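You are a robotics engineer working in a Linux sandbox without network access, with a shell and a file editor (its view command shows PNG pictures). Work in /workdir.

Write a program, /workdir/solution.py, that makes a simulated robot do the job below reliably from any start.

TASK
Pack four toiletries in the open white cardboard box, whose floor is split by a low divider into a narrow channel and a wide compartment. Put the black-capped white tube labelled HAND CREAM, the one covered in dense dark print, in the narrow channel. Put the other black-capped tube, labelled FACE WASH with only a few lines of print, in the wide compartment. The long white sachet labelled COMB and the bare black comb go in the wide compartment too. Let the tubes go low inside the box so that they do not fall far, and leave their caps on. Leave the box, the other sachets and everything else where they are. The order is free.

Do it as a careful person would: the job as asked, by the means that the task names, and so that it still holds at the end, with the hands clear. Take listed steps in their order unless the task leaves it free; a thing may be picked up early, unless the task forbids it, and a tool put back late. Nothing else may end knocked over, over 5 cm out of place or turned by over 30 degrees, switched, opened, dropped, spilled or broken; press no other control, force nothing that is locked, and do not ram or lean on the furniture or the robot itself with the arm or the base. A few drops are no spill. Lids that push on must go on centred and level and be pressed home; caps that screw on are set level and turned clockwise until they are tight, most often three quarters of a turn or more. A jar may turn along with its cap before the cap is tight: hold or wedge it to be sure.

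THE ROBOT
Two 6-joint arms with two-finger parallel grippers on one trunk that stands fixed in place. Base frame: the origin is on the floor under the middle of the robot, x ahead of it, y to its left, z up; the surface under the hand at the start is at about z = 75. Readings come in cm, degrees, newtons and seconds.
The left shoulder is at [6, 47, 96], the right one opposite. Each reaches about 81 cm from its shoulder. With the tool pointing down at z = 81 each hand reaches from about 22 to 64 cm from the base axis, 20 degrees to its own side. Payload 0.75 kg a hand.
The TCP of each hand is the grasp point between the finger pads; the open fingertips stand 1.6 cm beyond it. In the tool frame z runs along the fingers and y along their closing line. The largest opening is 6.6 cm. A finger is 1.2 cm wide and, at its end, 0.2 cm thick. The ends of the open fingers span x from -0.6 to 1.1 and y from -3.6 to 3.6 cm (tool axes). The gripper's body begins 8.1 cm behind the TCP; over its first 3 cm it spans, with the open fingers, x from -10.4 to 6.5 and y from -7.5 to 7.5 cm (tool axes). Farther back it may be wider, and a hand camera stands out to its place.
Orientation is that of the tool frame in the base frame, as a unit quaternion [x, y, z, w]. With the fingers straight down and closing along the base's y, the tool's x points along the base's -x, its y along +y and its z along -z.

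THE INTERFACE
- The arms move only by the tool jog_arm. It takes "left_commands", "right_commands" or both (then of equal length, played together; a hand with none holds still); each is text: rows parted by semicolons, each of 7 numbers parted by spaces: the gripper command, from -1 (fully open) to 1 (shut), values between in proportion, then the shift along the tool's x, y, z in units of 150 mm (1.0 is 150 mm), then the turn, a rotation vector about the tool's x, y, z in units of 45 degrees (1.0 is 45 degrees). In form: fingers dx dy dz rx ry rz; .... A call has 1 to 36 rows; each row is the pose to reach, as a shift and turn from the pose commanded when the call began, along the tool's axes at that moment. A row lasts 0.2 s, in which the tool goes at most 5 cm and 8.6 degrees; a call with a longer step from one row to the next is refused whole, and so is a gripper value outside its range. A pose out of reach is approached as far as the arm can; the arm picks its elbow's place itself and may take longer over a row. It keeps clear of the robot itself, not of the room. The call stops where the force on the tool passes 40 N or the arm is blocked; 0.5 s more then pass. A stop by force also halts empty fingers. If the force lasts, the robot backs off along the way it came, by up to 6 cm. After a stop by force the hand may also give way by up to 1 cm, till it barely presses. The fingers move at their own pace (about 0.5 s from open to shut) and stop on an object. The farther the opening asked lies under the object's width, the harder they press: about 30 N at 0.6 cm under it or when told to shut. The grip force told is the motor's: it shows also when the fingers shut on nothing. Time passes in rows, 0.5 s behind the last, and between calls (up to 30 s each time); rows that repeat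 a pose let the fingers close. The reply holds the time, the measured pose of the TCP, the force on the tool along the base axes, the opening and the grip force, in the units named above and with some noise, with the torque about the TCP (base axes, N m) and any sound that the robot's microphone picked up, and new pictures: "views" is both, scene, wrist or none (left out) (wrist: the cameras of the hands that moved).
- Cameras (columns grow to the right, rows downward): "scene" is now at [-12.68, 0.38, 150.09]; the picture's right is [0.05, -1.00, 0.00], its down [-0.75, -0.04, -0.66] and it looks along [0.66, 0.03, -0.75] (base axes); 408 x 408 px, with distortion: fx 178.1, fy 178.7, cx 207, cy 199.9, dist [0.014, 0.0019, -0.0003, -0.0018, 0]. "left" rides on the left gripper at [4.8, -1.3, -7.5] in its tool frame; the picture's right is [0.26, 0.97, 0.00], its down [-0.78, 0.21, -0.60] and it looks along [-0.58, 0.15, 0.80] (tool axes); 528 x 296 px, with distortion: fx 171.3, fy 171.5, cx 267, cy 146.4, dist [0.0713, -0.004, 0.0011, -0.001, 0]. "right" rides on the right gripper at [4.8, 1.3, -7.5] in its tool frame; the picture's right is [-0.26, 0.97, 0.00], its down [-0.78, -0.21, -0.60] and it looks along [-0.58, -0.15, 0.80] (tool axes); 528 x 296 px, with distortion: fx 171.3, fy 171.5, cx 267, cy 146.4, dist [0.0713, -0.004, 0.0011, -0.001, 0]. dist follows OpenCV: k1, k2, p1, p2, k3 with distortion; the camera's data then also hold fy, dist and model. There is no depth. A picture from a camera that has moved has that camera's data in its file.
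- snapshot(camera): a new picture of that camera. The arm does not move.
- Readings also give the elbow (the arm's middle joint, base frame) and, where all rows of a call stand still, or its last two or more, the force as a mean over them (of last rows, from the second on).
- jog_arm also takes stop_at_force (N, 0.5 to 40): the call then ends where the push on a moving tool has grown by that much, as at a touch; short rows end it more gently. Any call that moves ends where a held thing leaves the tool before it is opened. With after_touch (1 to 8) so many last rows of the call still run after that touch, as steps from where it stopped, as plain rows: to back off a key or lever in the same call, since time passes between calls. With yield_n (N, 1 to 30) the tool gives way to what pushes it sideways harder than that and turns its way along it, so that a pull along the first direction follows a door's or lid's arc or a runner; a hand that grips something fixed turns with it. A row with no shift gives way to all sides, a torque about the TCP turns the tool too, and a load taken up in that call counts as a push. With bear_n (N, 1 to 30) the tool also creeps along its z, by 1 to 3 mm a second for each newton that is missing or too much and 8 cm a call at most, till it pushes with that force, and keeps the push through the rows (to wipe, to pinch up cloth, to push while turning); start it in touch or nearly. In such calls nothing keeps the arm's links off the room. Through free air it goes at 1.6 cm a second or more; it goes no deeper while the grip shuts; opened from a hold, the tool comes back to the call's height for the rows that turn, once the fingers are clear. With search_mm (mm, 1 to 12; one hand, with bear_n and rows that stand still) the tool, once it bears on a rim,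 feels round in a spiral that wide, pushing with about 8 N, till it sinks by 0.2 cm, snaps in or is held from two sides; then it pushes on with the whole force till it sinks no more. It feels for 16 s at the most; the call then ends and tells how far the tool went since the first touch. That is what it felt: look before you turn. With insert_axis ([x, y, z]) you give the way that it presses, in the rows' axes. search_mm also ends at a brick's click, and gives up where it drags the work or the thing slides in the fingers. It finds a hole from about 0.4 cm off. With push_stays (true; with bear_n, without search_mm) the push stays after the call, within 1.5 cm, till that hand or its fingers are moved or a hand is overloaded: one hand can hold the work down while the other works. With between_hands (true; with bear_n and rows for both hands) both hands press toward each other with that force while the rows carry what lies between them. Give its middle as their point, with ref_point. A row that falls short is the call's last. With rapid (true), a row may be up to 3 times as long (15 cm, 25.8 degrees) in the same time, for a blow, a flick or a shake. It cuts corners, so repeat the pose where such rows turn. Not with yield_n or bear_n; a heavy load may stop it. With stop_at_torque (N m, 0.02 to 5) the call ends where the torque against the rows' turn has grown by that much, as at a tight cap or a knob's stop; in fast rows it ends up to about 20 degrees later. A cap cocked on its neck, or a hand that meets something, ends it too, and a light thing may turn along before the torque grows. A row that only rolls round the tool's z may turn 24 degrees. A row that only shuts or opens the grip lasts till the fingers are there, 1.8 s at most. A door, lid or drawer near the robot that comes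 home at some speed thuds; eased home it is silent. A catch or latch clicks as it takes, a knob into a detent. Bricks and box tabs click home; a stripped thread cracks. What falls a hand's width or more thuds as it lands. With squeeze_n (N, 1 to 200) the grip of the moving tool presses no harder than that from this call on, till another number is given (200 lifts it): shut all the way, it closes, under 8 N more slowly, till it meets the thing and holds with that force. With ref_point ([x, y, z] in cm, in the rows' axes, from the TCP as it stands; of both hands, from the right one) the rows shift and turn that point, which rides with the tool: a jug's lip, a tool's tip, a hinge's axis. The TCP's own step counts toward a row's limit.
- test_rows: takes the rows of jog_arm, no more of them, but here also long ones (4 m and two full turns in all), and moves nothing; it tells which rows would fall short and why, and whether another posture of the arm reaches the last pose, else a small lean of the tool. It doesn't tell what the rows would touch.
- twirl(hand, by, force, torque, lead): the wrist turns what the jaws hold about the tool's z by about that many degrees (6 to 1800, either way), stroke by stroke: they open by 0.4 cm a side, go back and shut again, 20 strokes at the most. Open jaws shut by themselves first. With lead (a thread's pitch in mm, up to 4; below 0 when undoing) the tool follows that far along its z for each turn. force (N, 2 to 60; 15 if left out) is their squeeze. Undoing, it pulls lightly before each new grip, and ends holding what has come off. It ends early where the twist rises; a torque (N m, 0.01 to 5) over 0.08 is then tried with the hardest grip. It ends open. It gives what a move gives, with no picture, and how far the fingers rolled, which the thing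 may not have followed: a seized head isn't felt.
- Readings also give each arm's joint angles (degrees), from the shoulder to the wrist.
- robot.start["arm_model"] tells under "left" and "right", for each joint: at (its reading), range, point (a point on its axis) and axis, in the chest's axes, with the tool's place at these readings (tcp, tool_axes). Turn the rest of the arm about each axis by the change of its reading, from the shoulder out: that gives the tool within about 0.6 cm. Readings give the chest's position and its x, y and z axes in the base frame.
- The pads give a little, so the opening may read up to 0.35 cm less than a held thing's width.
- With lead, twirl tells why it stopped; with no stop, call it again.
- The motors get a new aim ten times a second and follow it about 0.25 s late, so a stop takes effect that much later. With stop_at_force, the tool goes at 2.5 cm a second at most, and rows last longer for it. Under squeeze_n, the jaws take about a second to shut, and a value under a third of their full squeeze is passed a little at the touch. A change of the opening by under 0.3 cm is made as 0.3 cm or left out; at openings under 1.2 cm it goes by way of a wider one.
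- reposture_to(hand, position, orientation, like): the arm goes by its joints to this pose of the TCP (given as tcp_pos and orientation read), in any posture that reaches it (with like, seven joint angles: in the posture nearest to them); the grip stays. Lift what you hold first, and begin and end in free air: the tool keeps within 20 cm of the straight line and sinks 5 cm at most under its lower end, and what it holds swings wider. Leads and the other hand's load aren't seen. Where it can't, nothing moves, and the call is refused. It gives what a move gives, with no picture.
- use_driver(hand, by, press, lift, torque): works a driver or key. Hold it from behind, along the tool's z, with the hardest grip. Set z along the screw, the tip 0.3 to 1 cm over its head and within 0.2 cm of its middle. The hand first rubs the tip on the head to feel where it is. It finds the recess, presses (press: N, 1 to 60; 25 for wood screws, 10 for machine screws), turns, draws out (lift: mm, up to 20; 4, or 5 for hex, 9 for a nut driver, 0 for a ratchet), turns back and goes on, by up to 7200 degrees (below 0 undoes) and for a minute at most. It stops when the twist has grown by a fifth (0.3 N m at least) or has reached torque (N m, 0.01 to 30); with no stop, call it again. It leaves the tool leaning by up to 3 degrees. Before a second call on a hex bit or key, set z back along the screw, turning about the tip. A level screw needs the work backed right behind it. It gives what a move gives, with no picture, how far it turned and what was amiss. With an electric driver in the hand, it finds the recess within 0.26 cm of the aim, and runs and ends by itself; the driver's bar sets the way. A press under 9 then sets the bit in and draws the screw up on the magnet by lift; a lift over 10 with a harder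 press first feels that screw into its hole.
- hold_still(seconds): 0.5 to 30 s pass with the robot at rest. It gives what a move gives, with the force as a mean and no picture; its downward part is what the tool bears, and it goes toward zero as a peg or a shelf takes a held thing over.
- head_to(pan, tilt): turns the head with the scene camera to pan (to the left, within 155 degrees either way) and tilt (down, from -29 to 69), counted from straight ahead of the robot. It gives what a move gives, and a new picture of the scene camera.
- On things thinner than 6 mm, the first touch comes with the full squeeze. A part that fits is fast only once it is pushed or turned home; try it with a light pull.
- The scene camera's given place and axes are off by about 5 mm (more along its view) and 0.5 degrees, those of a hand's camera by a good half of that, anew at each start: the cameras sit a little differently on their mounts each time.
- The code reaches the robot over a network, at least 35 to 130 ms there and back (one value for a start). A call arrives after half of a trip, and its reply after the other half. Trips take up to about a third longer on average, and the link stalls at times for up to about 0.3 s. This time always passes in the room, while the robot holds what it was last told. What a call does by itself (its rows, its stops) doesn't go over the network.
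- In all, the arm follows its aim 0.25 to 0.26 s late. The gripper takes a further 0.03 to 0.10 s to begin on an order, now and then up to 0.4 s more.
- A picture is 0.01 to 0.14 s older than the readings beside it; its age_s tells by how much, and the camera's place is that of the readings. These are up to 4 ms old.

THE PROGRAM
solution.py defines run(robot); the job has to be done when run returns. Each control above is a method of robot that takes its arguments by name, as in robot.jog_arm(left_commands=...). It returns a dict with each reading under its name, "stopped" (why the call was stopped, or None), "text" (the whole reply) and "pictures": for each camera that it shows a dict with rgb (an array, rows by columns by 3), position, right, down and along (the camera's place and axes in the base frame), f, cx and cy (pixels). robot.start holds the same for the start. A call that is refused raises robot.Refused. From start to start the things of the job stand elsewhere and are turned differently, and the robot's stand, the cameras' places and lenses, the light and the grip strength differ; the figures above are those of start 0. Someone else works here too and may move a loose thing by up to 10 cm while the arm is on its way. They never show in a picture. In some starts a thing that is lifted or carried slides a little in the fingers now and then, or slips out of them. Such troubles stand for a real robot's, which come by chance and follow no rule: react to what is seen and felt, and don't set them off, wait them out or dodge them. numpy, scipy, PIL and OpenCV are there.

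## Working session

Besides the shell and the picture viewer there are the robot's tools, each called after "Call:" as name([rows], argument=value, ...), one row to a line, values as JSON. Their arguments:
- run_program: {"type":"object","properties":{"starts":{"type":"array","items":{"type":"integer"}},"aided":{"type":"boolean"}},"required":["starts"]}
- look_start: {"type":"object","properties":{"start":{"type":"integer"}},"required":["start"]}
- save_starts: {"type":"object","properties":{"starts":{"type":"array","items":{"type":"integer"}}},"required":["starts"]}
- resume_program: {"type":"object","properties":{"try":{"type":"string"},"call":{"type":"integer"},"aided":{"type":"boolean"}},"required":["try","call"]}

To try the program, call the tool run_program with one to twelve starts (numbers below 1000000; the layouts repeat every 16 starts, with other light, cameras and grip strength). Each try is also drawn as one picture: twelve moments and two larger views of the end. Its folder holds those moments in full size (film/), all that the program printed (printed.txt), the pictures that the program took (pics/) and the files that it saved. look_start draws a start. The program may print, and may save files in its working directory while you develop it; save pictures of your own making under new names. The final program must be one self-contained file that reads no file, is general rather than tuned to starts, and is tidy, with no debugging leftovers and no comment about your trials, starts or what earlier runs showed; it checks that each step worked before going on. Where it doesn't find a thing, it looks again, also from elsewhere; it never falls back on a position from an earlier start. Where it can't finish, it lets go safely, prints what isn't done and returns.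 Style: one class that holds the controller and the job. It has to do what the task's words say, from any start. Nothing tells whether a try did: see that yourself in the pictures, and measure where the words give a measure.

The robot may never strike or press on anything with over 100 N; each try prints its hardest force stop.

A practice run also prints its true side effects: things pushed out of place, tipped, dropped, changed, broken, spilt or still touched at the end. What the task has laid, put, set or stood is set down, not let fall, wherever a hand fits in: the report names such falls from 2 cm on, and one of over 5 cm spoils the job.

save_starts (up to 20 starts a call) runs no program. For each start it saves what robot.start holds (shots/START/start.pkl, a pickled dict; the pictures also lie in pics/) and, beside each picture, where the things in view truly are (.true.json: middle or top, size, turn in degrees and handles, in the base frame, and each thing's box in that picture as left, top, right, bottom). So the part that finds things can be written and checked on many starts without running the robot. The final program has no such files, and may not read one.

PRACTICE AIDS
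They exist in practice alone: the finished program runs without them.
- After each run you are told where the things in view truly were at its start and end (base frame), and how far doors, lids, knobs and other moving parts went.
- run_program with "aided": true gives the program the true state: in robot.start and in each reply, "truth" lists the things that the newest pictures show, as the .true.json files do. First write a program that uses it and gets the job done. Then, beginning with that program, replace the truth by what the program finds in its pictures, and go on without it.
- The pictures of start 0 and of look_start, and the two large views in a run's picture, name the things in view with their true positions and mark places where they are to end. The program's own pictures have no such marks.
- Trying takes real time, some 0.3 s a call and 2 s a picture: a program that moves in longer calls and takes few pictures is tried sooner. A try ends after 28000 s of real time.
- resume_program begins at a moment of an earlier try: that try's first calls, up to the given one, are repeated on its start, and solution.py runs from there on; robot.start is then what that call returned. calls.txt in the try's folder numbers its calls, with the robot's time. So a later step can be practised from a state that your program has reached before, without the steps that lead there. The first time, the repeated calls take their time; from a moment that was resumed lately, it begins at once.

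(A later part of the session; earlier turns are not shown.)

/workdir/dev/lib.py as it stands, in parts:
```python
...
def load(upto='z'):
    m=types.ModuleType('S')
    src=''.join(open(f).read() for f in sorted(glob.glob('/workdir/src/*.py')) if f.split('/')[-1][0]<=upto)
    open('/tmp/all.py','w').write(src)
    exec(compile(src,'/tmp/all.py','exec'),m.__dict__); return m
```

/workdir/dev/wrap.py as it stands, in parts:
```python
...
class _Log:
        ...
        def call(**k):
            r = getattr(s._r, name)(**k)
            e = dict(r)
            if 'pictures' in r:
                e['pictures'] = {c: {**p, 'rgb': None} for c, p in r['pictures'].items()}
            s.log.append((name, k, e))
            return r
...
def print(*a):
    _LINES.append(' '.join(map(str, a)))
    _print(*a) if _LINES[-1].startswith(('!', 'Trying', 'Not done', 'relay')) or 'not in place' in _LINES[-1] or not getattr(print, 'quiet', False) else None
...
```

View /workdir/runs/018_start1/film.png

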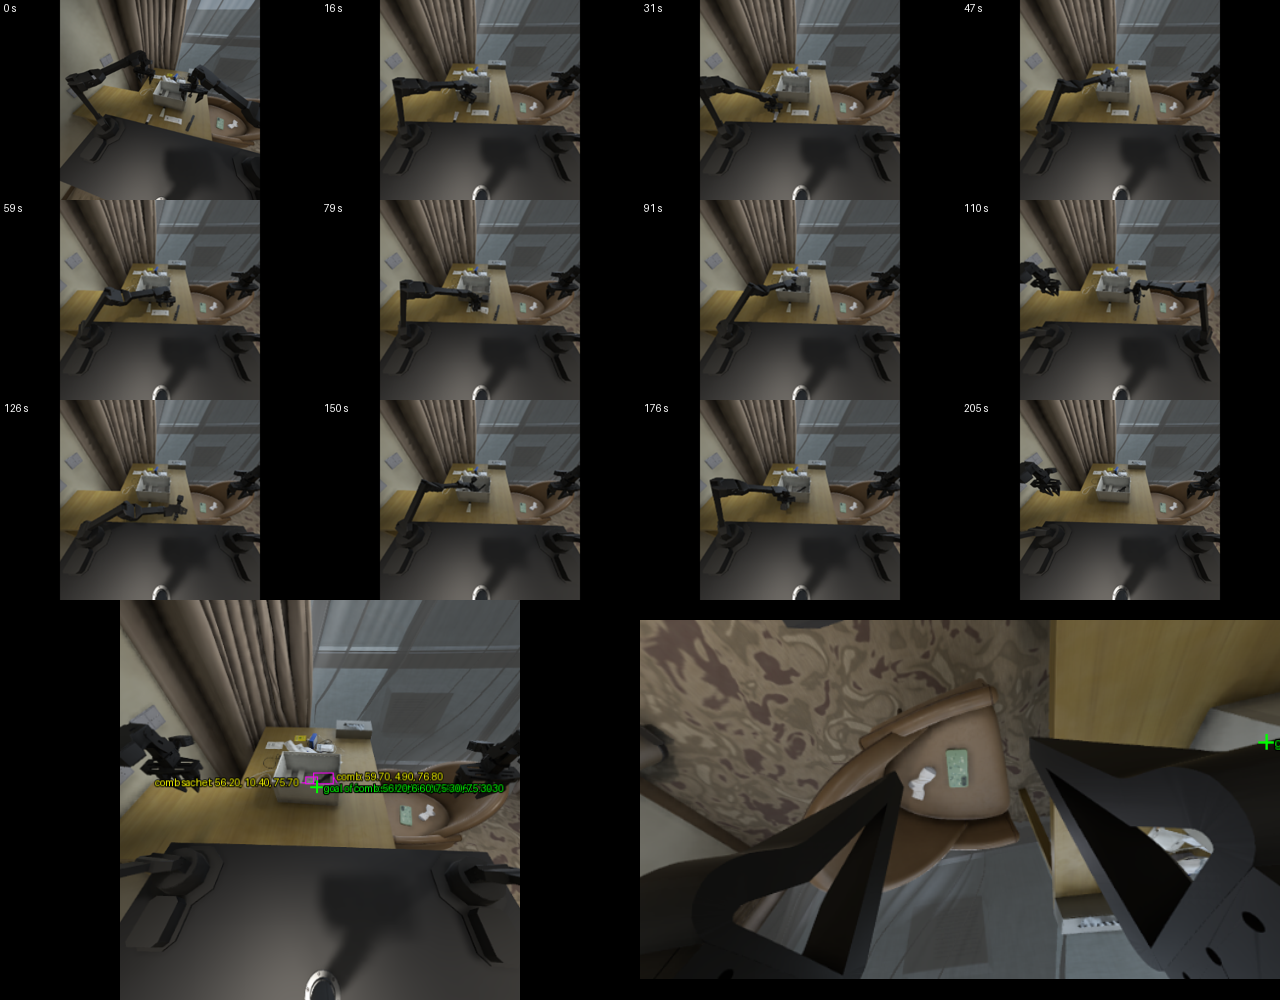

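```bash
cd /workdir; sed -n '/^sachet left/,$p' runs/018_start1/notes.txt | cut -c1-170
```

```text
sachet left 0.3 [ 0.1 19.6  0. ] [-0.2  0.7 -0.  -0.6 -0.   0. ]
  [35] fit left sachet sup 0.80 n 75 at [31.94  3.33 75.45] -90.5 moved 0.25 0.8 err [-0.06  0.33 -0.05] tilt 0 
  [36] settle 1 calls, goal [31.9  3.5 80.8] miss [-0.01 -0.03  0.13 -0.01 -0.29  0.01] F [2.9, -3.9, 6.4] gap 2.6 0.1
  [37] fit left sachet sup 0.82 n 60 at [31.97  3.45 75.45] -90.6 moved 0.14 0.1 err [-0.03  0.45 -0.05] tilt 0 
  [38] settle 1 calls, goal [32.   3.6 78.3] miss [ 0.    0.02  0.07 -0.16 -0.2  -0.08] F [2.8, -3.2, 5.8] gap 2.6 0.1
down [ 0.03 -0.1   0.23 -0.43 -0.36  0.23]
gap 0.21 5.44 [-0.24 -0.34  0.19 -0.75 -0.25 -0.12]
sachet cost 0.21 [-0.3  0.7  0.  -0.3  0.   0.1]
  [44] fit left box sup 0.91 n 93 at [56.34  9.87 82.5 ] -2.5 moved 0.35 0.4 err [ 0.04  0.07 -0.  ] tilt 0 
sachet cost 0.21 [-0.4  0.7  0.   0.2 -0.1  0.1]
  [45] settle 1 calls, goal [54.3 11.9 92.1] miss [-0.2   0.14  1.46 -0.08 -0.19 -0.31] F [-20.7, 16.3, -2.2] gap 0.19 10.6
  [47] fit left box sup 0.82 n 74 at [56.37  9.82 82.5 ] -2.5 moved 0.13 0.1 err [ 0.07  0.02 -0.  ] tilt 0 
sachet cost 0.21 [-0.3  0.7  0.  -0.2 -0.   0.1]
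  [48] settle 1 calls, goal [55.9 10.5 78.6] miss [ 0.08 -0.06  0.06 -0.21 -0.1   0.16] F [-14.9, 12.3, 4.9] gap 0.21 10.5
down [ 0.14 -0.13  0.3  -0.55 -0.4  -0.08]
  [52] fit left box sup 0.79 n 96 at [56.38  9.83 82.5 ] -2.5 moved 0.06 0.2 err [ 0.08  0.03 -0.  ] tilt 0 
  [52] fit left sachet sup 0.64 n 81 at [57.83 10.85 76.11] -4.1 moved 2.06 4.0 err [1.63 0.55 0.41] tilt None 
  [55] fit right box sup 0.76 n 489 at [56.08  9.49 82.5 ] -2.9 moved 1.19 2.3 err [-0.22 -0.31 -0.  ] tilt 0 
  [57] fit right box sup 0.69 n 342 at [56.08  9.42 82.5 ] -2.7 moved 0.50 0.6 err [-0.22 -0.38 -0.  ] tilt 0 
  [59] fit right box sup 0.86 n 79 at [56.06  9.41 82.5 ] -2.8 moved 0.34 0.4 err [-0.24 -0.39 -0.  ] tilt 0 
  [59] fit right comb sup 0.90 n 124 at [ 32.85 -12.92  75.21] 162.9 moved 0.41 2.2 err [-0.25 -0.22  0.01] tilt 0 
  [59] fit right comb sup 0.73 n 124 at [ 32.83 -13.03  75.21] 161.6 moved 0.49 3.5 err [-0.27 -0.33  0.01] tilt 0 
  [59] fit right comb sup 0.34 n 124 at [ 32.83 -12.83  75.21] -20.3 moved 0.36 5.4 err [-0.27 -0.13  0.01] tilt 0 
  [59] fit right comb sup 0.59 n 124 at [ 32.84 -12.93  75.21] -17.0 moved 0.41 2.1 err [-0.26 -0.23  0.01] tilt 0 
comb left 2.32 [ 1.  30.7  1. ] [  1.4  -5.3 159.7  -1.8   5.1   0. ]
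  [62] fit left comb sup 0.93 n 76 at [ 32.83 -12.86  75.21] 162.5 moved 0.15 0.4 err [-0.27 -0.16  0.01] tilt 0 
  [63] settle 1 calls, goal [ 31.3 -12.4  80.8] miss [-0.01 -0.07  0.08 -0.21 -0.26  0.21] F [-3.2, 12.6, 4.9] gap 3.99 0.0
  [64] fit left comb sup 0.96 n 90 at [ 32.71 -12.83  75.22] 162.5 moved 0.23 0.1 err [-0.39 -0.13  0.02] tilt 0 
  [66] settle 2 calls, goal [ 31.2 -12.4  78.3] miss [-0.07  0.11  0.06  0.23  0.19 -0.07] F [1.7, -1.7, 3.9] gap 3.99 0.0
down [-0.05  0.06 -0.07  0.21 -0.27 -0.34]
gap 2.52 2.5 [-0.15 -0.16 -0.06 -0.45 -0.41 -0.65]
  [70] fit left comb sup 0.95 n 59 at [ 32.6  -12.9   80.16] 161.3 moved 0.15 0.8 err [-0.5  -0.1   0.06] tilt 1 hand [-0.1 -0.1 -0.1  0.7 -0.4  0.1]
comb cost 1.61 [  1.4  -5.6 160.6  -1.5   5.6   0. ]
  [72] fit left comb sup 0.41 n 60 at [55.71  5.42 93.02] 157.9 moved 0.25 3.8 err [-0.19 -0.38  0.32] tilt 5 hand [-0.3 -0.1 -0.3  0.8 -4.2  0.2]
  [72] fit left comb sup 0.61 n 69 at [57.4   4.77 93.27] 158.1 moved 0.88 16.0 err [ 1.5  -1.03  0.57] tilt 5 hand [ 0.4 -0.   0.8 -0.8 16.   0.2]
  [72] fit left comb sup 0.44 n 81 at [56.67  5.36 93.15] 162.5 moved 0.54 5.3 err [ 0.77 -0.44  0.45] tilt 5 hand [ 0.5  0.3  0.1 -4.  -1.4 -3.1]
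  [72] fit left comb sup 0.42 n 108 at [56.96  5.59 93.95] 157.2 moved 1.19 16.0 err [ 1.06 -0.21  1.25] tilt 5 hand [ -0.9   0.5  -0.6   1.  -15.9  -0.7]
  [72] fit left comb sup 0.39 n 71 at [57.33  4.78 93.52] 157.5 moved 1.29 21.9 err [ 1.43 -1.02  0.82] tilt 5 hand [-1.2 -0.1  0.5  0.1 21.9  0. ]
  [72] fit left comb sup 0.34 n 79 at [55.91  5.58 93.12] 161.7 moved 0.45 5.0 err [ 0.01 -0.22  0.42] tilt 5 hand [-0.3  0.2 -0.2 -3.1 -2.9 -2.6]
  [72] fit left comb sup 0.54 n 69 at [54.52  5.82 91.99] 156.5 moved 0.65 6.3 err [-1.38  0.02 -0.71] tilt 5 hand [ 0.7 -0.   0.  -0.2 -6.3  0.2]
  [72] fit left comb sup 0.41 n 59 at [54.63  5.83 93.07] 157.6 moved 0.45 14.4 err [-1.27  0.03  0.37] tilt 5 hand [ 0.1 -0.  -0.4 -0.2 14.4  0.7]
  [72] fit left comb sup 0.47 n 58 at [54.7   5.79 93.09] 157.4 moved 1.08 5.3 err [-1.2  -0.01  0.39] tilt 5 hand [-0.8 -0.1 -0.8  0.2 -5.2  0.7]
  [72] fit left comb sup 0.69 n 89 at [54.    6.31 92.19] 165.8 moved 0.66 9.8 err [-1.9   0.51 -0.51] tilt 5 hand [-0.4  0.3 -0.5 -9.2  0.1 -3.3]
  [72] fit left box sup 0.86 n 136 at [56.06  9.43 82.49] -2.9 moved 0.27 0.3 err [-0.24 -0.37 -0.01] tilt 0 
comb cost 2.86 [  1.3  -0.9 162.3 -11.8   0.1   0. ]
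  [73] settle 1 calls, goal [57.2  8.5 94.5] miss [ 0.11  0.03 -0.31  0.17  0.32 -0.05] F [23.3, -16.4, 0.6] gap 2.52 19.4
  [75] fit left comb sup 0.55 n 87 at [57.37  8.62 84.24] 159.7 moved 0.08 0.3 err [-1.73  0.62 -0.86] tilt 10 hand [-0.3  0.3 -0.6 -9.4  0.  -3.1]
  [75] fit left comb sup 0.60 n 80 at [58.91  7.89 84.75] 155.2 moved 0.63 7.4 err [-0.19 -0.11 -0.35] tilt 10 hand [0.6 0.  0.3 5.  4.2 3.5]
  [75] fit left comb sup 0.66 n 89 at [58.69  7.88 84.53] 161.4 moved 0.67 5.8 err [-0.41 -0.12 -0.57] tilt 10 hand [ 0.2 -0.   0.6 -3.2  4.7  1.1]
  [75] fit left comb sup 0.85 n 41 at [57.82  8.53 85.57] 161.4 moved 0.33 10.1 err [-1.28  0.53  0.47] tilt 10 hand [-0.2  0.  -0.3 -1.1 -9.8 -2.4]
  [75] fit left comb sup 0.44 n 84 at [57.94  8.4  84.43] 155.4 moved 0.21 7.1 err [-1.16  0.4  -0.67] tilt 10 hand [ 0.1  0.1 -0.2  4.3  4.3  3.7]
  [75] fit left comb sup 0.49 n 74 at [57.06  8.98 83.78] 158.5 moved 0.68 4.1 err [-2.04  0.98 -1.32] tilt 10 hand [ 0.6  0.2  0.   1.  -3.8  1. ]
  [75] fit left comb sup 0.69 n 60 at [57.64  8.64 85.58] 161.0 moved 1.58 10.8 err [-1.46  0.64  0.48] tilt 10 hand [ -1.5   0.   -0.4  -0.7 -10.5  -2.3]
  [75] fit left comb sup 0.34 n 68 at [56.47  9.08 82.74] 159.5 moved 0.96 8.3 err [-2.63  1.08 -2.36] tilt 10 hand [0.9 0.1 0.1 0.5 8.3 0.7]
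  [75] fit left comb sup 0.35 n 66 at [56.23  9.5  83.66] 159.7 moved 0.59 6.8 err [-2.87  1.5  -1.44] tilt 10 hand [-0.   0.3 -0.5 -0.1 -6.7  0.6]
  [75] fit left comb sup 0.72 n 92 at [55.97  9.08 83.62] 149.4 moved 0.53 13.2 err [-3.13  1.08 -1.48] tilt 10 hand [-0.5 -0.2  0.1  9.1 -9.4  2.2]
  [75] fit left box sup 0.76 n 86 at [56.1   9.39 82.49] -2.9 moved 0.21 0.3 err [-0.2  -0.41 -0.01] tilt 0 
comb cost 4.44 [  2.7  -3.2 141.  -14.4   3.4   0. ]
  [77] settle 2 calls, goal [58.2  6.4 79.9] miss [-0.01 -0.06 -0.25 -0.12 -0.11 -0.03] F [4.2, -1.6, 4.3] gap 2.52 18.8
down [-0.04 -0.01 -0.24  0.56  0.13 -0.11]
  [81] fit left box sup 0.66 n 79 at [56.1   9.39 82.49] -3.0 moved 0.12 0.3 err [-0.2  -0.41 -0.01] tilt 0 
  [81] fit left comb sup 0.74 n 63 at [59.42  4.78 76.96] 130.1 moved 1.66 8.9 err [-0.28 -0.12  0.16] tilt 6 
face wash left 0.36 [ 0.5 -8.2  0. ] [ -2.2  -5.7  24.1 -10.9 -24.9   0. ]
  [83] fit left face wash sup 0.81 n 99 at [36.99 14.06 75.89] 177.3 moved 0.22 0.3 err [-0.01 -0.04 -0.01] tilt 86 
  [84] settle 1 calls, goal [36.1 14.1 80.6] miss [ 0.04  0.02  0.    0.   -0.09  0.16] F [2.0, -2.0, 6.7] gap 5.42 0.1
  [85] fit left face wash sup 0.91 n 86 at [37.05 14.04 75.9 ] 177.6 moved 0.09 0.3 err [ 0.05 -0.06 -0.  ] tilt 86 
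  [86] settle 1 calls, goal [36.1 14.1 78.1] miss [-0.1   0.05  0.51  0.17  0.11 -0.03] F [3.5, -3.1, 6.0] gap 5.42 0.0
down [-0.02 -0.04  0.08 -0.22  0.17  0.11]
gap 2.94 3.166255459602011 [0.1  0.34 0.1  0.01 0.05 0.12]
  [90] fit left face wash sup 0.78 n 55 at [36.96 13.97 82.18] 172.6 moved 0.41 5.1 err [-0.24 -0.13 -0.22] tilt 86 hand [-0.3  0.1  0.3  0.4 -1.9  4.7]
face wash cost 0.25 [ -2.6  -5.2  29.2 -10.8 -22.1   0. ]
  [93] fit left face wash sup 0.65 n 54 at [50.85  6.59 93.9 ] 25.8 moved 0.06 0.8 err [ 0.35 -0.11 -0.3 ] tilt 96 hand [-0.3  0.1  0.3  0.7 -1.5  5.3]
  [93] fit left face wash sup 0.54 n 69 at [52.45  7.06 92.98] 27.8 moved 1.19 25.5 err [ 1.95  0.36 -1.22] tilt 96 hand [ 0.7  0.   1.  -1.4 25.1 -4. ]
  [93] fit left face wash sup 0.52 n 69 at [52.05  7.11 93.74] 25.0 moved 0.43 11.6 err [ 1.55  0.41 -0.46] tilt 96 hand [ 0.4 -0.   0.2 -2.6 10.9 -2.9]
  [93] fit left face wash sup 0.55 n 66 at [52.25  7.31 94.07] 23.6 moved 0.50 5.8 err [ 1.75  0.61 -0.13] tilt 96 hand [-0.5 -0.   0.2 -3.8 -3.3 -2.8]
  [93] fit left face wash sup 0.70 n 56 at [50.86  6.57 93.83] 25.6 moved 0.71 19.4 err [ 0.36 -0.13 -0.37] tilt 96 hand [ 0.7 -0.   0.1 -0.1 19.3  1.3]
  [93] fit left face wash sup 0.69 n 55 at [50.86  6.58 93.89] 25.6 moved 0.08 1.1 err [ 0.36 -0.12 -0.31] tilt 96 hand [ 0.  -0.   0.1  0.5  0.2  0.9]
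  [93] fit left face wash sup 0.71 n 55 at [50.85  6.59 93.96] 25.6 moved 0.70 18.9 err [ 0.35 -0.11 -0.24] tilt 96 hand [ -0.6  -0.1   0.3   0.9 -18.9   0.6]
  [93] fit left face wash sup 0.77 n 56 at [50.67  6.49 93.88] 25.7 moved 0.62 18.1 err [ 0.17 -0.21 -0.32] tilt 96 hand [-0.6 -0.   0.   0.7 18.   1.9]
  [93] fit left face wash sup 0.71 n 42 at [49.73  6.44 94.45] 27.7 moved 0.78 3.4 err [-0.77 -0.26  0.25] tilt 96 hand [-0.5  0.1 -0.6  0.8 -3.3  0.2]
  [93] fit left face wash sup 0.54 n 55 at [50.19  6.21 93.46] 15.8 moved 1.13 13.9 err [-0.31 -0.49 -0.74] tilt 96 hand [-0.9  0.1  0.7 -0.  13.8 -2.1]
  [93] fit left box sup 0.76 n 204 at [56.13  9.52 82.49] -3.0 moved 0.18 0.5 err [-0.17 -0.28 -0.01] tilt 0 
face wash cost 0.26 [ -2.5  -5.3  28.4 -10.9 -22.6   0. ]
  [94] settle 1 calls, goal [51.6  6.6 93.4] miss [ 0.03 -0.01  1.63 -0.36 -0.3  -0.04] F [-10.1, 9.1, 0.8] gap 2.86 14.4
  [96] fit left face wash sup 0.59 n 56 at [52.41  4.91 84.35] 26.2 moved 0.22 1.6 err [ 0.01 -0.19 -0.15] tilt 97 hand [-0.1  0.1  0.2  0.9 -3.   5.4]
  [96] fit left face wash sup 0.58 n 64 at [53.4   4.92 83.28] 28.8 moved 1.78 12.9 err [ 1.   -0.18 -1.22] tilt 97 hand [ 1.5  0.   1.  -0.2 12.8 -0.6]
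  [96] fit left face wash sup 0.56 n 57 at [52.83  5.   84.18] 25.6 moved 1.32 0.6 err [ 0.43 -0.1  -0.32] tilt 97 hand [ 1.3 -0.   0.1 -0.3  0.4 -0.2]
  [96] fit left face wash sup 0.54 n 68 at [53.89  5.47 84.12] 24.8 moved 0.59 10.6 err [ 1.49  0.37 -0.38] tilt 97 hand [-0.4 -0.   0.5 -3.6 -9.5 -3. ]
  [96] fit left face wash sup 0.63 n 57 at [52.66  4.92 84.2 ] 25.5 moved 0.71 18.7 err [ 0.26 -0.18 -0.3 ] tilt 97 hand [ 0.7 -0.   0.1 -0.3 18.7  0.5]
  [96] fit left face wash sup 0.66 n 56 at [52.38  4.97 84.39] 26.9 moved 0.27 1.6 err [-0.02 -0.13 -0.11] tilt 97 hand [ 0.2  0.1 -0.2 -0.7 -0.9 -1.2]
  [96] fit left face wash sup 0.67 n 52 at [52.23  5.12 85.02] 24.4 moved 0.60 13.8 err [-0.17  0.02  0.52] tilt 97 hand [ -0.3   0.   -0.5  -1.6 -13.7  -1.2]
  [96] fit left face wash sup 0.60 n 57 at [52.3   4.67 83.6 ] 32.4 moved 0.82 4.6 err [-0.1  -0.43 -0.9 ] tilt 97 hand [-0.6  0.1  0.6  1.3  4.4 -0.1]
  [96] fit left face wash sup 0.66 n 56 at [52.37  4.97 84.4 ] 26.9 moved 1.29 1.6 err [-0.03 -0.13 -0.1 ] tilt 97 hand [-1.3  0.1 -0.2 -0.6 -0.8 -1.3]
  [96] fit left face wash sup 0.62 n 47 at [51.77  5.04 85.26] 24.4 moved 1.58 14.9 err [-0.63 -0.06  0.76] tilt 97 hand [ -1.4   0.1  -0.8  -0.8 -14.9  -0.7]
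  [96] fit left box sup 0.78 n 60 at [56.15  9.49 82.49] -3.0 moved 0.12 0.1 err [-0.15 -0.31 -0.01] tilt 0 
face wash cost 0.27 [ -2.6  -5.1  30.8 -10.9 -23.2   0. ]
  [98] settle 2 calls, goal [53.6  5.4 79.8] miss [-0.03  0.06 -0.31  0.16  0.09  0.28] F [-18.3, 13.1, 4.7] gap 2.86 14.3
down [-0.1   0.11 -0.35  0.06  0.12 -0.16]
  [102] fit left box sup 0.83 n 102 at [56.17  9.49 82.49] -3.1 moved 0.02 0.2 err [-0.13 -0.31 -0.01] tilt 0 
  [102] fit left face wash sup 0.89 n 88 at [52.93  4.74 77.36] 26.7 moved 0.48 2.2 err [ 0.03 -0.06  0.56] tilt 92 
offsets [ 1.   0.4 -0.4 -1.8 -0.5 -1.4] [-0.2  0.2 -0.5 -0.6  1.6 -1.4] leads [[-0.1, -2.0, -0.7, -0.1, -0.4, -0.3], [0.2, -0.4, -0.0, 0.1, 0.5, -0.0]] cpu 30
```

```bash
cd /workdir; cat > dev/raw.py <<'E'
import sys,glob,cv2,numpy as np
# raw.py scale run:call[:cam] ...
sc=float(sys.argv[1]); ims=[]
for a in sys.argv[2:]:
    run,n=a.split(':')[:2]
    f=[f for f in sorted(glob.glob(f'/workdir/runs/{run}/ov_%03d_*.jpg'%int(n)))][0]
    im=cv2.imread(f)
    if 'scene' in f: im=cv2.resize(im[280:530,190:636],(1056,592))
    ims.append(cv2.resize(im,None,fx=sc,fy=sc,interpolation=cv2.INTER_AREA))
c=min(len(ims),max(1,int(1.8/sc+.01)))
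while len(ims)%c: ims.append(ims[0]*0)
cv2.imwrite('/workdir/pics/m.png',np.vstack([np.hstack(ims[i:i+c]) for i in range(0,len(ims),c)]))
E
python3 dev/raw.py 0.6 018_start1:{52,70,72,75,81,90,93,96,102}; ls runs/018_start1/pics | head -5
```

```text
000_left.json
000_left.png
000_right.json
000_right.png
000_scene.json
```

View /workdir/pics/m.png

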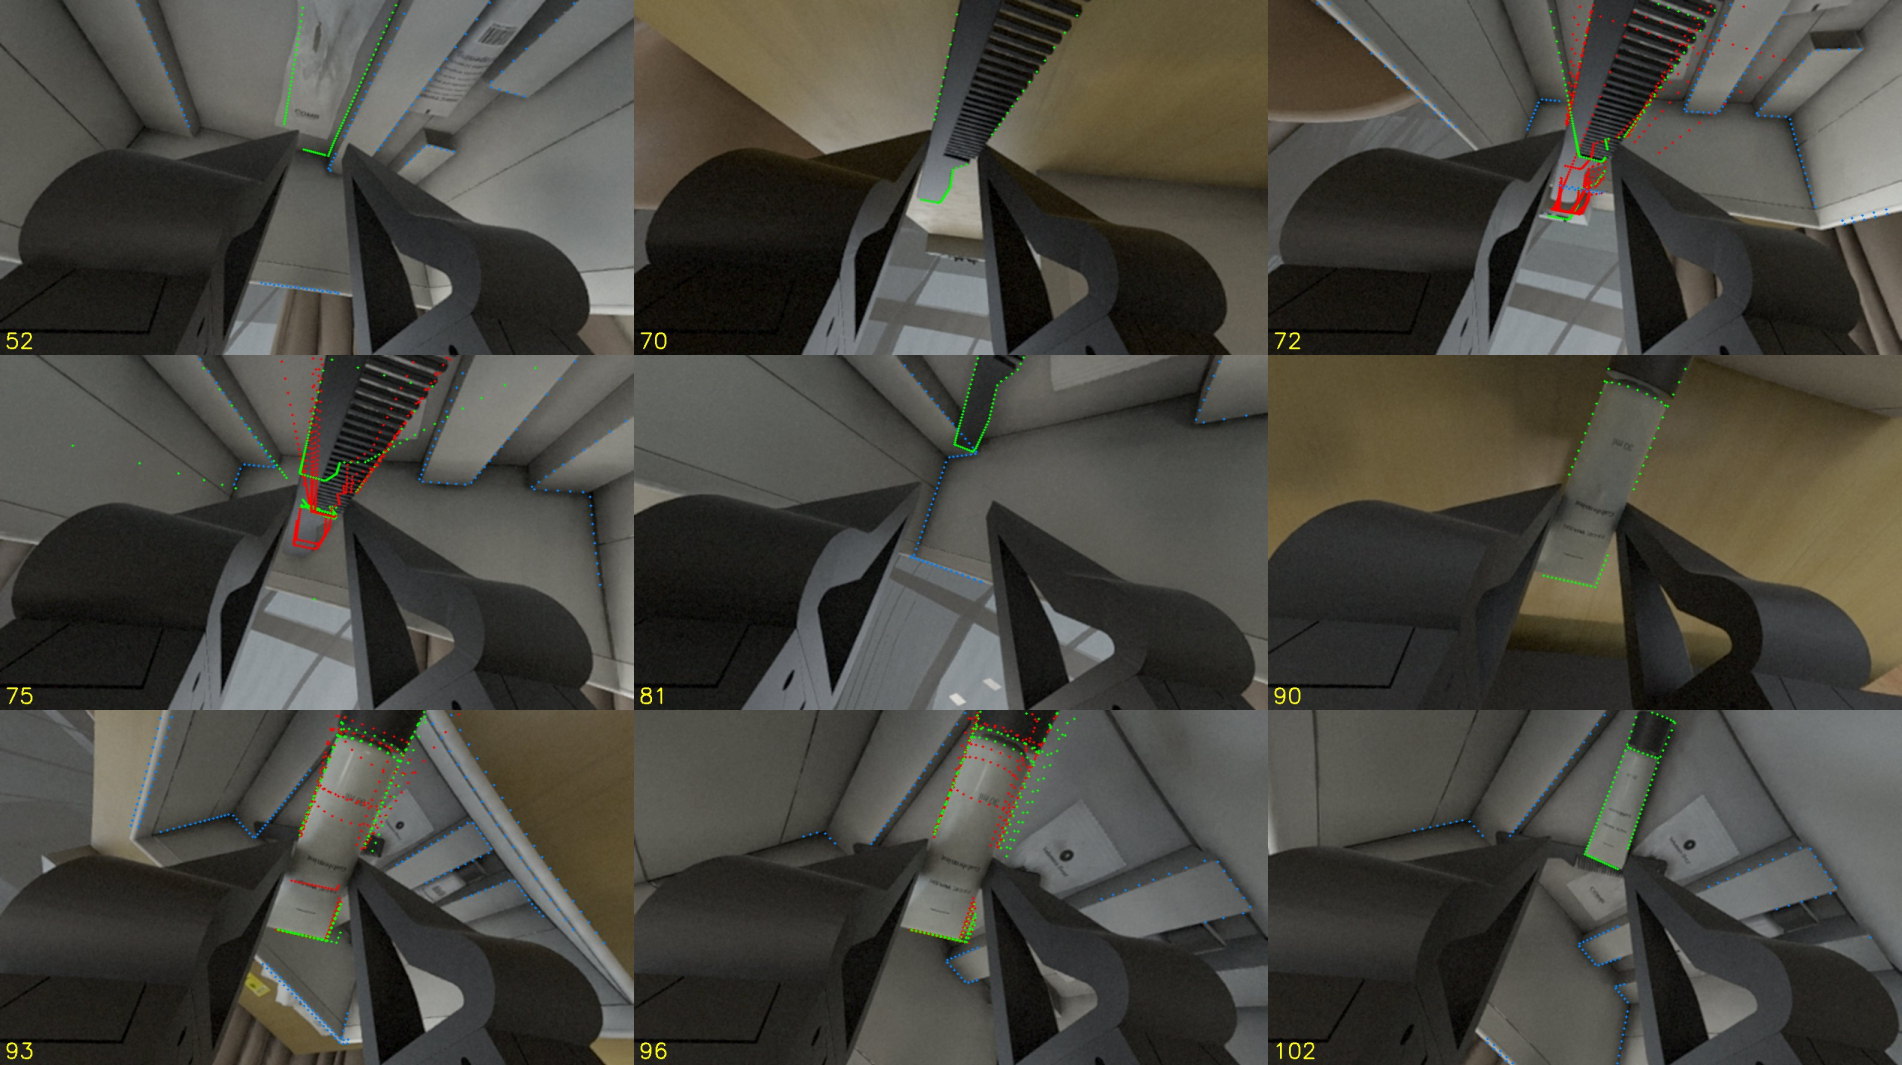

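```bash
cd /workdir; sed -n '/^sachet left/,/^comb /p' runs/018_start11/notes.txt | cut -c1-170 | head -42; cat > dev/tr.py <<'E'
import pickle,sys
run,name,hand,a,b=sys.argv[1:6]
L=pickle.load(open(f'/workdir/runs/{run}/log.pkl','rb'))['log']
for i in range(int(a),min(int(b)+1,len(L))):
    n,k,r=L[i]
    if hand+'_tcp_pos' not in r: continue
    t=[t for t in r.get('truth',[]) if name==t['name']]
    print(i,n[:3],r['time_s'],r[hand+'_tcp_pos'],r[hand+'_finger_gap'],r[hand+'_grasp_force'],r['stopped'],t and {a:v for a,v in t[0].items() if a in('centre','corners','yaw','tilt','foot_top_z')}, [l for l in r['text'].split('\n') if 'sound' in l or 'heard' in l])
E
python3 dev/tr.py 018_start11 'comb sachet' left 38 52
```

```text
sachet left 0.29 [ 0.2 17.2  1. ] [ -0.3   0.7 180.    0.3   0.2   0.1]
  [36] fit left sachet sup 0.86 n 76 at [31.42  3.11 75.43] 89.9 moved 0.32 0.6 err [-0.58  0.11 -0.07] tilt 0 
  [37] settle 1 calls, goal [31.4  3.5 80.8] miss [ 0.14 -0.04  0.01 -0.15 -0.15  0.03] F [1.1, -3.0, 6.6] gap 2.6 0.0
  [38] fit left sachet sup 0.85 n 59 at [31.46  3.26 75.44] 89.6 moved 0.20 0.3 err [-0.54  0.26 -0.06] tilt 0 
  [39] settle 1 calls, goal [31.5  3.6 78.3] miss [-0.03  0.14  0.43  0.25  0.08  0.2 ] F [-1.2, 0.3, 5.7] gap 2.6 0.0
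down [ 0.35 -0.03  0.26 -0.45 -0.54  0.36]
gap 0.18 5.44 [ 0.39 -0.19  0.3  -0.69 -0.78  0.4 ]
sachet cost 0.21 [ -0.4   0.7 180.   -0.   -0.    0.1]
  [46] fit left box sup 0.86 n 101 at [55.81  9.72 82.5 ] -2.5 moved 0.36 0.4 err [-0.49 -0.18  0.  ] tilt 0 
sachet cost 0.21 [ -0.5   0.7 180.   -0.4   0.    0. ]
  [46] settle 0 calls, goal [53.5 11.8 92.1] miss [-0.29  0.46  2.2   0.25 -0.69  0.2 ] F [-14.0, 11.8, -1.3] gap 0.12 9.4
  [48] STOP stopped in row 4 (left hand): the held thing left the tool; the commanded pose is now the measured one [40.4, 45.7, 0.0, 53.4, -12.7, 67.6, 40.9] 
Trying again: the sachet slipped out.
  [51] fit left box sup 0.67 n 359 at [55.86  9.66 82.5 ] -2.4 moved 0.05 0.6 err [-0.44 -0.24  0.  ] tilt 0 
sightings left sachet [[0.3, 27.4, 9.96, 225.0], [0.27, 34.3, 19.86, 85.0], [0.24, 33.1, 7.86, 85.0]]
sightings left sachet [[0.65, -0.3, -14.2, 0.0], [0.62, 3.3, -14.2, 180.0], [0.6, -6.6, -14.2, 0.0]]
sightings left sachet [[0.54, -0.3, -12.4, 180.0], [0.53, 1.5, 11.9, 0.0], [0.46, -5.4, -12.4, 180.0]]
  [53] fit left box sup 0.71 n 95 at [55.82  9.69 82.5 ] -2.5 moved 0.08 0.2 err [-0.48 -0.21  0.  ] tilt 0 
  [53] fit left sachet sup 0.00 n 138 at [54.96 -4.52 75.75] -2.4 moved 0.00 0.0 err [  4.16 -15.92  -0.75] tilt None 
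  [55] fit left box sup 0.91 n 154 at [55.84  9.67 82.5 ] -2.6 moved 0.22 0.6 err [-0.46 -0.23  0.  ] tilt 0 
  [55] fit left sachet sup 0.00 n 138 at [58.56 -4.67 75.75] 177.6 moved 0.00 0.0 err [  7.76 -16.07  -0.75] tilt None 
  [57] fit scene box sup 0.74 n 516 at [55.83  9.71 82.5 ] -2.9 moved 0.58 0.2  
  [57] fit scene box sup 0.63 n 518 at [55.85  9.72 82.5 ] 177.2 moved 0.60 0.2  
sightings scene sachet [[0.34, 61.6, 42.11, 155.0], [0.34, 64.9, 43.01, 135.0], [0.34, 28.9, -6.49, 0.0]]
  [59] fit left box sup 0.84 n 320 at [55.75  9.67 82.5 ] -2.7 moved 0.16 0.4 err [-0.55 -0.23  0.  ] tilt 0 
sightings left sachet [[0.24, 46.0, -7.43, 150.0], [0.22, 28.9, -5.33, 175.0], [0.22, 46.9, -3.53, 25.0]]
sightings left sachet [[0.62, -5.4, 12.5, 355.0], [0.59, -6.3, 1.1, 355.0], [0.49, 2.1, 0.5, 355.0]]
sightings left sachet [[0.6, -6.3, 11.9, 355.0], [0.45, 0.9, 11.6, 0.0], [0.43, -1.5, 7.7, 185.0]]
  [61] fit left box sup 0.82 n 303 at [55.76  9.66 82.5 ] -2.7 moved 0.11 0.1 err [-0.54 -0.24  0.  ] tilt 0 
  [61] fit left sachet sup 0.64 n 138 at [52.41 21.17 75.69] -3.9 moved 2.00 9.3 err [ 1.61  9.77 -0.81] tilt None 
sachet left 92.61 [0.1 5.7 0. ] [ -0.1   0.7  -0.   -0.6 -14.4   0. ]
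relay left left 0.2950573431359957 91.8829177311462 [ 0.1 -5.3  1. ] [32.57341962 21.56813985] 2.713762490321365
Trying again: no hand gets at the sachet.
  [63] fit left box sup 0.83 n 295 at [55.79  9.84 82.5 ] -2.6 moved 0.04 0.1 err [-0.51 -0.06  0.  ] tilt 0 
sightings left sachet [[0.34, 40.3, 6.54, 285.0], [0.33, 57.1, 48.54, 355.0], [0.32, 40.3, 23.94, 270.0]]
sightings left sachet [[0.74, -5.4, 11.9, 180.0], [0.44, -9.6, 11.3, 5.0], [0.44, 3.9, -13.9, 180.0]]
sightings left sachet [[0.76, -6.3, 11.9, 0.0], [0.43, -10.2, 11.6, 5.0], [0.4, -6.9, 0.5, 5.0]]
  [65] fit left box sup 0.82 n 309 at [55.83  9.84 82.5 ] -2.6 moved 0.11 0.2 err [-0.47 -0.06  0.  ] tilt 0 
  [65] fit left sachet sup 0.43 n 138 at [50.57 21.64 77.5 ] -2.5 moved 0.69 1.3 err [-0.23 10.24  1.  ] tilt None 
  [67] fit left box sup 0.82 n 310 at [55.84  9.84 82.5 ] -2.6 moved 0.02 0.1 err [-0.46 -0.06  0.  ] tilt 0 
  [67] fit left sachet sup 0.59 n 138 at [51.63 21.28 75.52] 175.8 moved 1.03 8.0 err [ 0.83  9.88 -0.98] tilt None 
sachet left 86.35 [-0.4 12.4  0. ] [-0.4  0.7  0.  -0.7 -2.   0. ]
38 jog 72.9 [31.8, 3.44, 80.59] 2.6 0.0 None {'centre': [32.0, 3.0, 75.5], 'yaw': 0.0, 'tilt': 0, 'foot_top_z': [75.0, 75.9]} []
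39 jog 74.3 [31.65, 3.79, 78.6] 2.6 0.0 None {'centre': [32.0, 3.0, 75.5], 'yaw': 0.0, 'tilt': 0, 'foot_top_z': [75.0, 75.9]} []
40 jog 75.9 [32.0, 3.61, 76.94] 2.6 0.5 None {'centre': [32.1, 2.9, 75.3], 'corners': [[34.9, -5.2, 75.1], [34.7, 10.9, 75.5], [29.2, 10.9, 75.2], [29.2, -5.1, 75.1]]} []
41 jog 79.1 [32.04, 3.45, 76.98] 0.18 10.1 None {'centre': [32.1, 2.8, 75.6], 'corners': [[35.1, 10.2, 76.3], [29.9, 10.3, 76.9], [28.6, -4.6, 75.1], [34.3, -5.1, 75.2]]} []
42 jog 80.9 [32.16, 3.42, 82.99] 0.18 10.4 None {'centre': [31.8, 3.0, 80.4], 'corners': [[35.5, 10.0, 80.6], [30.6, 10.6, 82.5], [27.2, -3.0, 77.8], [32.7, -4.0, 76.7]]} []
43 jog 81.7 [32.16, 3.42, 83.01] 0.18 10.8 None {'centre': [31.9, 3.0, 80.4], 'corners': [[35.5, 10.0, 80.7], [30.5, 10.6, 82.8], [27.7, -3.1, 77.4], [33.3, -4.0, 76.7]]} []
44 jog 86.8 [53.48, 12.18, 94.39] 0.14 9.5 None {'centre': [53.5, 12.3, 91.1], 'corners': [[59.0, 14.0, 85.6], [47.1, 15.9, 94.0], [46.8, 10.8, 95.4], [58.5, 8.3, 86.1]]} []
45 jog 87.6 [53.48, 12.17, 94.38] 0.14 9.9 None {'centre': [53.5, 12.3, 91.0], 'corners': [[58.8, 14.1, 85.4], [47.1, 15.9, 93.9], [46.8, 10.8, 95.2], [58.3, 8.4, 85.9]]} []
46 jog 89.4 [53.49, 12.18, 94.37] 0.12 9.4 None {'centre': [53.6, 11.8, 91.0], 'corners': [[59.3, 11.1, 85.5], [47.3, 16.5, 92.4], [46.6, 11.9, 95.1], [58.6, 6.1, 88.1]]} []
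47 jog 91.5 [54.28, 11.24, 88.97] 0.0 16.5 stopped in row 4 (left hand): the held thing left the tool; the commanded pose is now the measured one {'centre': [50.8, 11.4, 76.5], 'corners': [[58.3, 13.3, 75.8], [45.2, 14.9, 79.6], [45.0, 9.4, 80.0], [57.9, 7.6, 75.8]]} []
48 rep 92.3 [54.28, 11.24, 88.97] 0.0 16.7 None {'centre': [50.8, 11.4, 76.5], 'corners': [[58.5, 13.3, 75.8], [45.2, 14.9, 79.6], [45.0, 9.4, 78.9], [58.0, 7.6, 75.8]]} []
49 jog 94.1 [54.28, 11.24, 88.97] 0.0 16.5 None {'centre': [50.8, 11.4, 76.5], 'corners': [[58.5, 13.3, 75.8], [45.2, 14.9, 79.5], [45.0, 9.4, 78.9], [58.0, 7.6, 75.8]]} []
50 jog 97.7 [52.07, 18.51, 94.09] 6.6 0.1 None {'centre': [50.8, 11.4, 76.5], 'corners': [[58.5, 13.3, 75.8], [45.2, 14.9, 79.5], [45.0, 9.4, 78.9], [58.0, 7.6, 75.8]]} []
51 jog 98.5 [52.06, 18.51, 94.09] 6.6 0.1 None {'centre': [50.8, 11.4, 76.5], 'corners': [[58.5, 13.3, 75.8], [45.2, 14.9, 79.5], [45.0, 9.4, 78.9], [58.0, 7.6, 75.8]]} []
52 jog 101.2 [40.27, 5.18, 94.08] 6.6 0.1 None {'centre': [50.8, 11.4, 76.5], 'corners': [[58.5, 13.3, 75.8], [45.2, 14.9, 79.5], [45.0, 9.4, 78.9], [58.0, 7.6, 75.8]]} []
```

```bash
cd /workdir; cat > dev/held.py <<'E'
# truth of each held thing in the tool's frame, call by call
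import pickle,sys,numpy as np
from scipy.spatial.transform import Rotation as R
np.set_printoptions(suppress=True,linewidth=220)
for run in sys.argv[1:]:
    L=pickle.load(open(f'{run}/log.pkl','rb'))['log']; print(run)
    cur=None; out=[]
    for i,(n,k,r) in enumerate(L):
        if 'left_tcp_pos' not in r: continue
        hs=[h for h in('left','right') if r[h+'_grasp_force']>5]
        if not hs:
            if out: print('  ',cur,' '.join(out)); out=[]
            cur=None; continue
        h=hs[0]; p=np.array(r[h+'_tcp_pos']); M=R.from_quat(r[h+'_orientation']).as_matrix()
        T=[t for t in r.get('truth',[]) if t['name'] in('hand cream tube','face wash tube','comb','comb sachet')]
        if not T: continue
        if cur is None: cur=min(T,key=lambda t:np.linalg.norm(t['centre']-p))['name']
        t=[t for t in T if t['name']==cur]
        if t:
            c=M.T@(t[0]['centre']-p); s='%.1f,%.1f/%.2f'%(c[0],c[2],r[h+'_finger_gap'])
            if 'corners' in t[0]:
                z=np.array(t[0]['corners'])[:,2]; s+='/d%.0f'%(z.max()-z.min())
            if not out or 'views' in k or r['stopped']: out.append(f'[{i}]'+s)
E
python3 dev/held.py runs/018_start*
```

```text
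runs/018_start1
   hand cream tube [19]3.6,0.7/3.32 [21]3.5,0.7/3.23 [23]3.5,0.3/3.23 [26]3.4,0.5/3.23
   comb sachet [40]-0.2,2.1/0.21/d0 [42]0.1,2.6/0.21/d5 [44]0.0,2.0/0.21/d4 [47]0.1,1.9/0.21/d4
   comb [68]-0.5,2.3/2.52 [70]-0.6,2.2/2.52 [72]-0.7,2.4/2.52 [75]-0.8,2.3/2.52
   face wash tube [88]0.7,0.9/2.94 [90]0.9,0.9/2.86 [93]1.2,1.2/2.86 [96]1.2,1.2/2.86
runs/018_start11
   hand cream tube [20]3.4,0.5/3.36 [22]3.6,1.2/3.22 [24]3.8,1.5/3.22 [27]3.8,1.5/3.22
   comb sachet [41]-0.2,1.5/0.18/d2 [43]0.4,2.6/0.18/d6 [45]1.1,3.2/0.14/d10 [47]7.2,10.8/0.00/d4
   comb [102]5.2,1.4/2.12 [104]5.3,1.4/2.12
   comb [119]-0.9,2.0/2.52 [121]-1.0,2.0/2.52 [123]-0.9,2.1/2.52 [126]-1.0,2.1/2.52
   face wash tube [140]-0.4,1.4/3.00 [142]-0.3,1.4/2.90 [144]-0.1,1.1/2.90 [147]-0.2,1.2/2.90
runs/018_start12
   hand cream tube [20]3.5,0.1/3.33 [22]3.4,0.2/3.23 [24]3.3,0.1/3.23 [27]3.4,0.1/3.23
   comb sachet [43]0.1,1.9/0.17/d0 [45]0.5,2.7/0.17/d3 [47]0.1,2.8/0.17/d2 [50]0.2,2.8/0.17/d3
   comb [73]1.4,1.5/2.52 [75]1.4,1.4/2.52
   comb [91]1.4,1.5/2.52 [93]1.3,1.5/2.52 [95]0.9,1.5/2.52 [97]1.0,1.4/2.52
   face wash tube [109]3.1,0.3/3.23 [111]3.2,0.3/3.16 [113]3.2,0.5/3.16 [116]3.1,0.4/3.16
runs/018_start14
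   hand cream tube [18]3.8,0.4/3.36 [20]3.7,0.4/3.26 [22]3.8,0.4/3.26 [25]3.8,0.3/3.26
   comb sachet [39]0.4,1.3/0.19/d2 [41]0.7,2.2/0.17/d1 [43]0.5,2.5/0.16/d1 [46]0.7,2.7/0.17/d0
   comb [65]0.8,1.4/2.50 [67]0.9,1.3/2.50
   comb [80]1.3,1.1/2.50 [82]1.1,1.1/2.50 [84]1.4,1.0/2.50 [86]1.4,1.0/2.50
   face wash tube [98]0.0,1.3/2.89 [100]-0.1,1.2/2.86 [102]-0.5,1.2/2.86 [105]-0.4,1.2/2.86
runs/018_start3
   hand cream tube [18]3.6,0.7/3.29 [20]3.6,0.7/3.25 [22]3.5,0.2/3.25 [24]3.5,0.2/3.25
   comb sachet [49]-0.1,1.6/0.19/d1 [51]0.4,2.4/0.19/d1 [53]0.5,2.3/0.19/d3 [55]0.5,2.4/0.19/d4
   comb [73]1.7,1.2/2.51 [75]1.7,1.2/2.51 [77]1.4,0.9/2.51 [79]1.3,0.9/2.51
   face wash tube [95]3.2,0.3/3.25 [97]3.2,0.3/3.19 [99]3.3,0.3/3.19 [102]3.4,0.3/3.19
runs/018_start6
   hand cream tube [18]0.0,0.6/2.72 [20]0.0,0.6/2.62
   hand cream tube [37]3.2,0.2/3.26 [39]3.1,2.0/3.23 [41]3.4,2.1/3.23 [44]3.5,2.3/3.23
   comb sachet [58]-0.3,1.2/0.16/d3 [60]0.5,2.5/0.13/d4 [63]0.7,2.5/0.16/d4 [65]0.8,2.5/0.16/d4
   comb [79]-2.1,2.1/2.50 [81]-2.1,2.1/2.50 [83]-2.1,2.1/2.50 [86]-2.1,1.5/2.50
   face wash tube [100]0.3,0.6/2.85 [102]0.4,0.6/2.78 [105]0.5,0.8/2.78 [108]0.6,0.8/2.78
```

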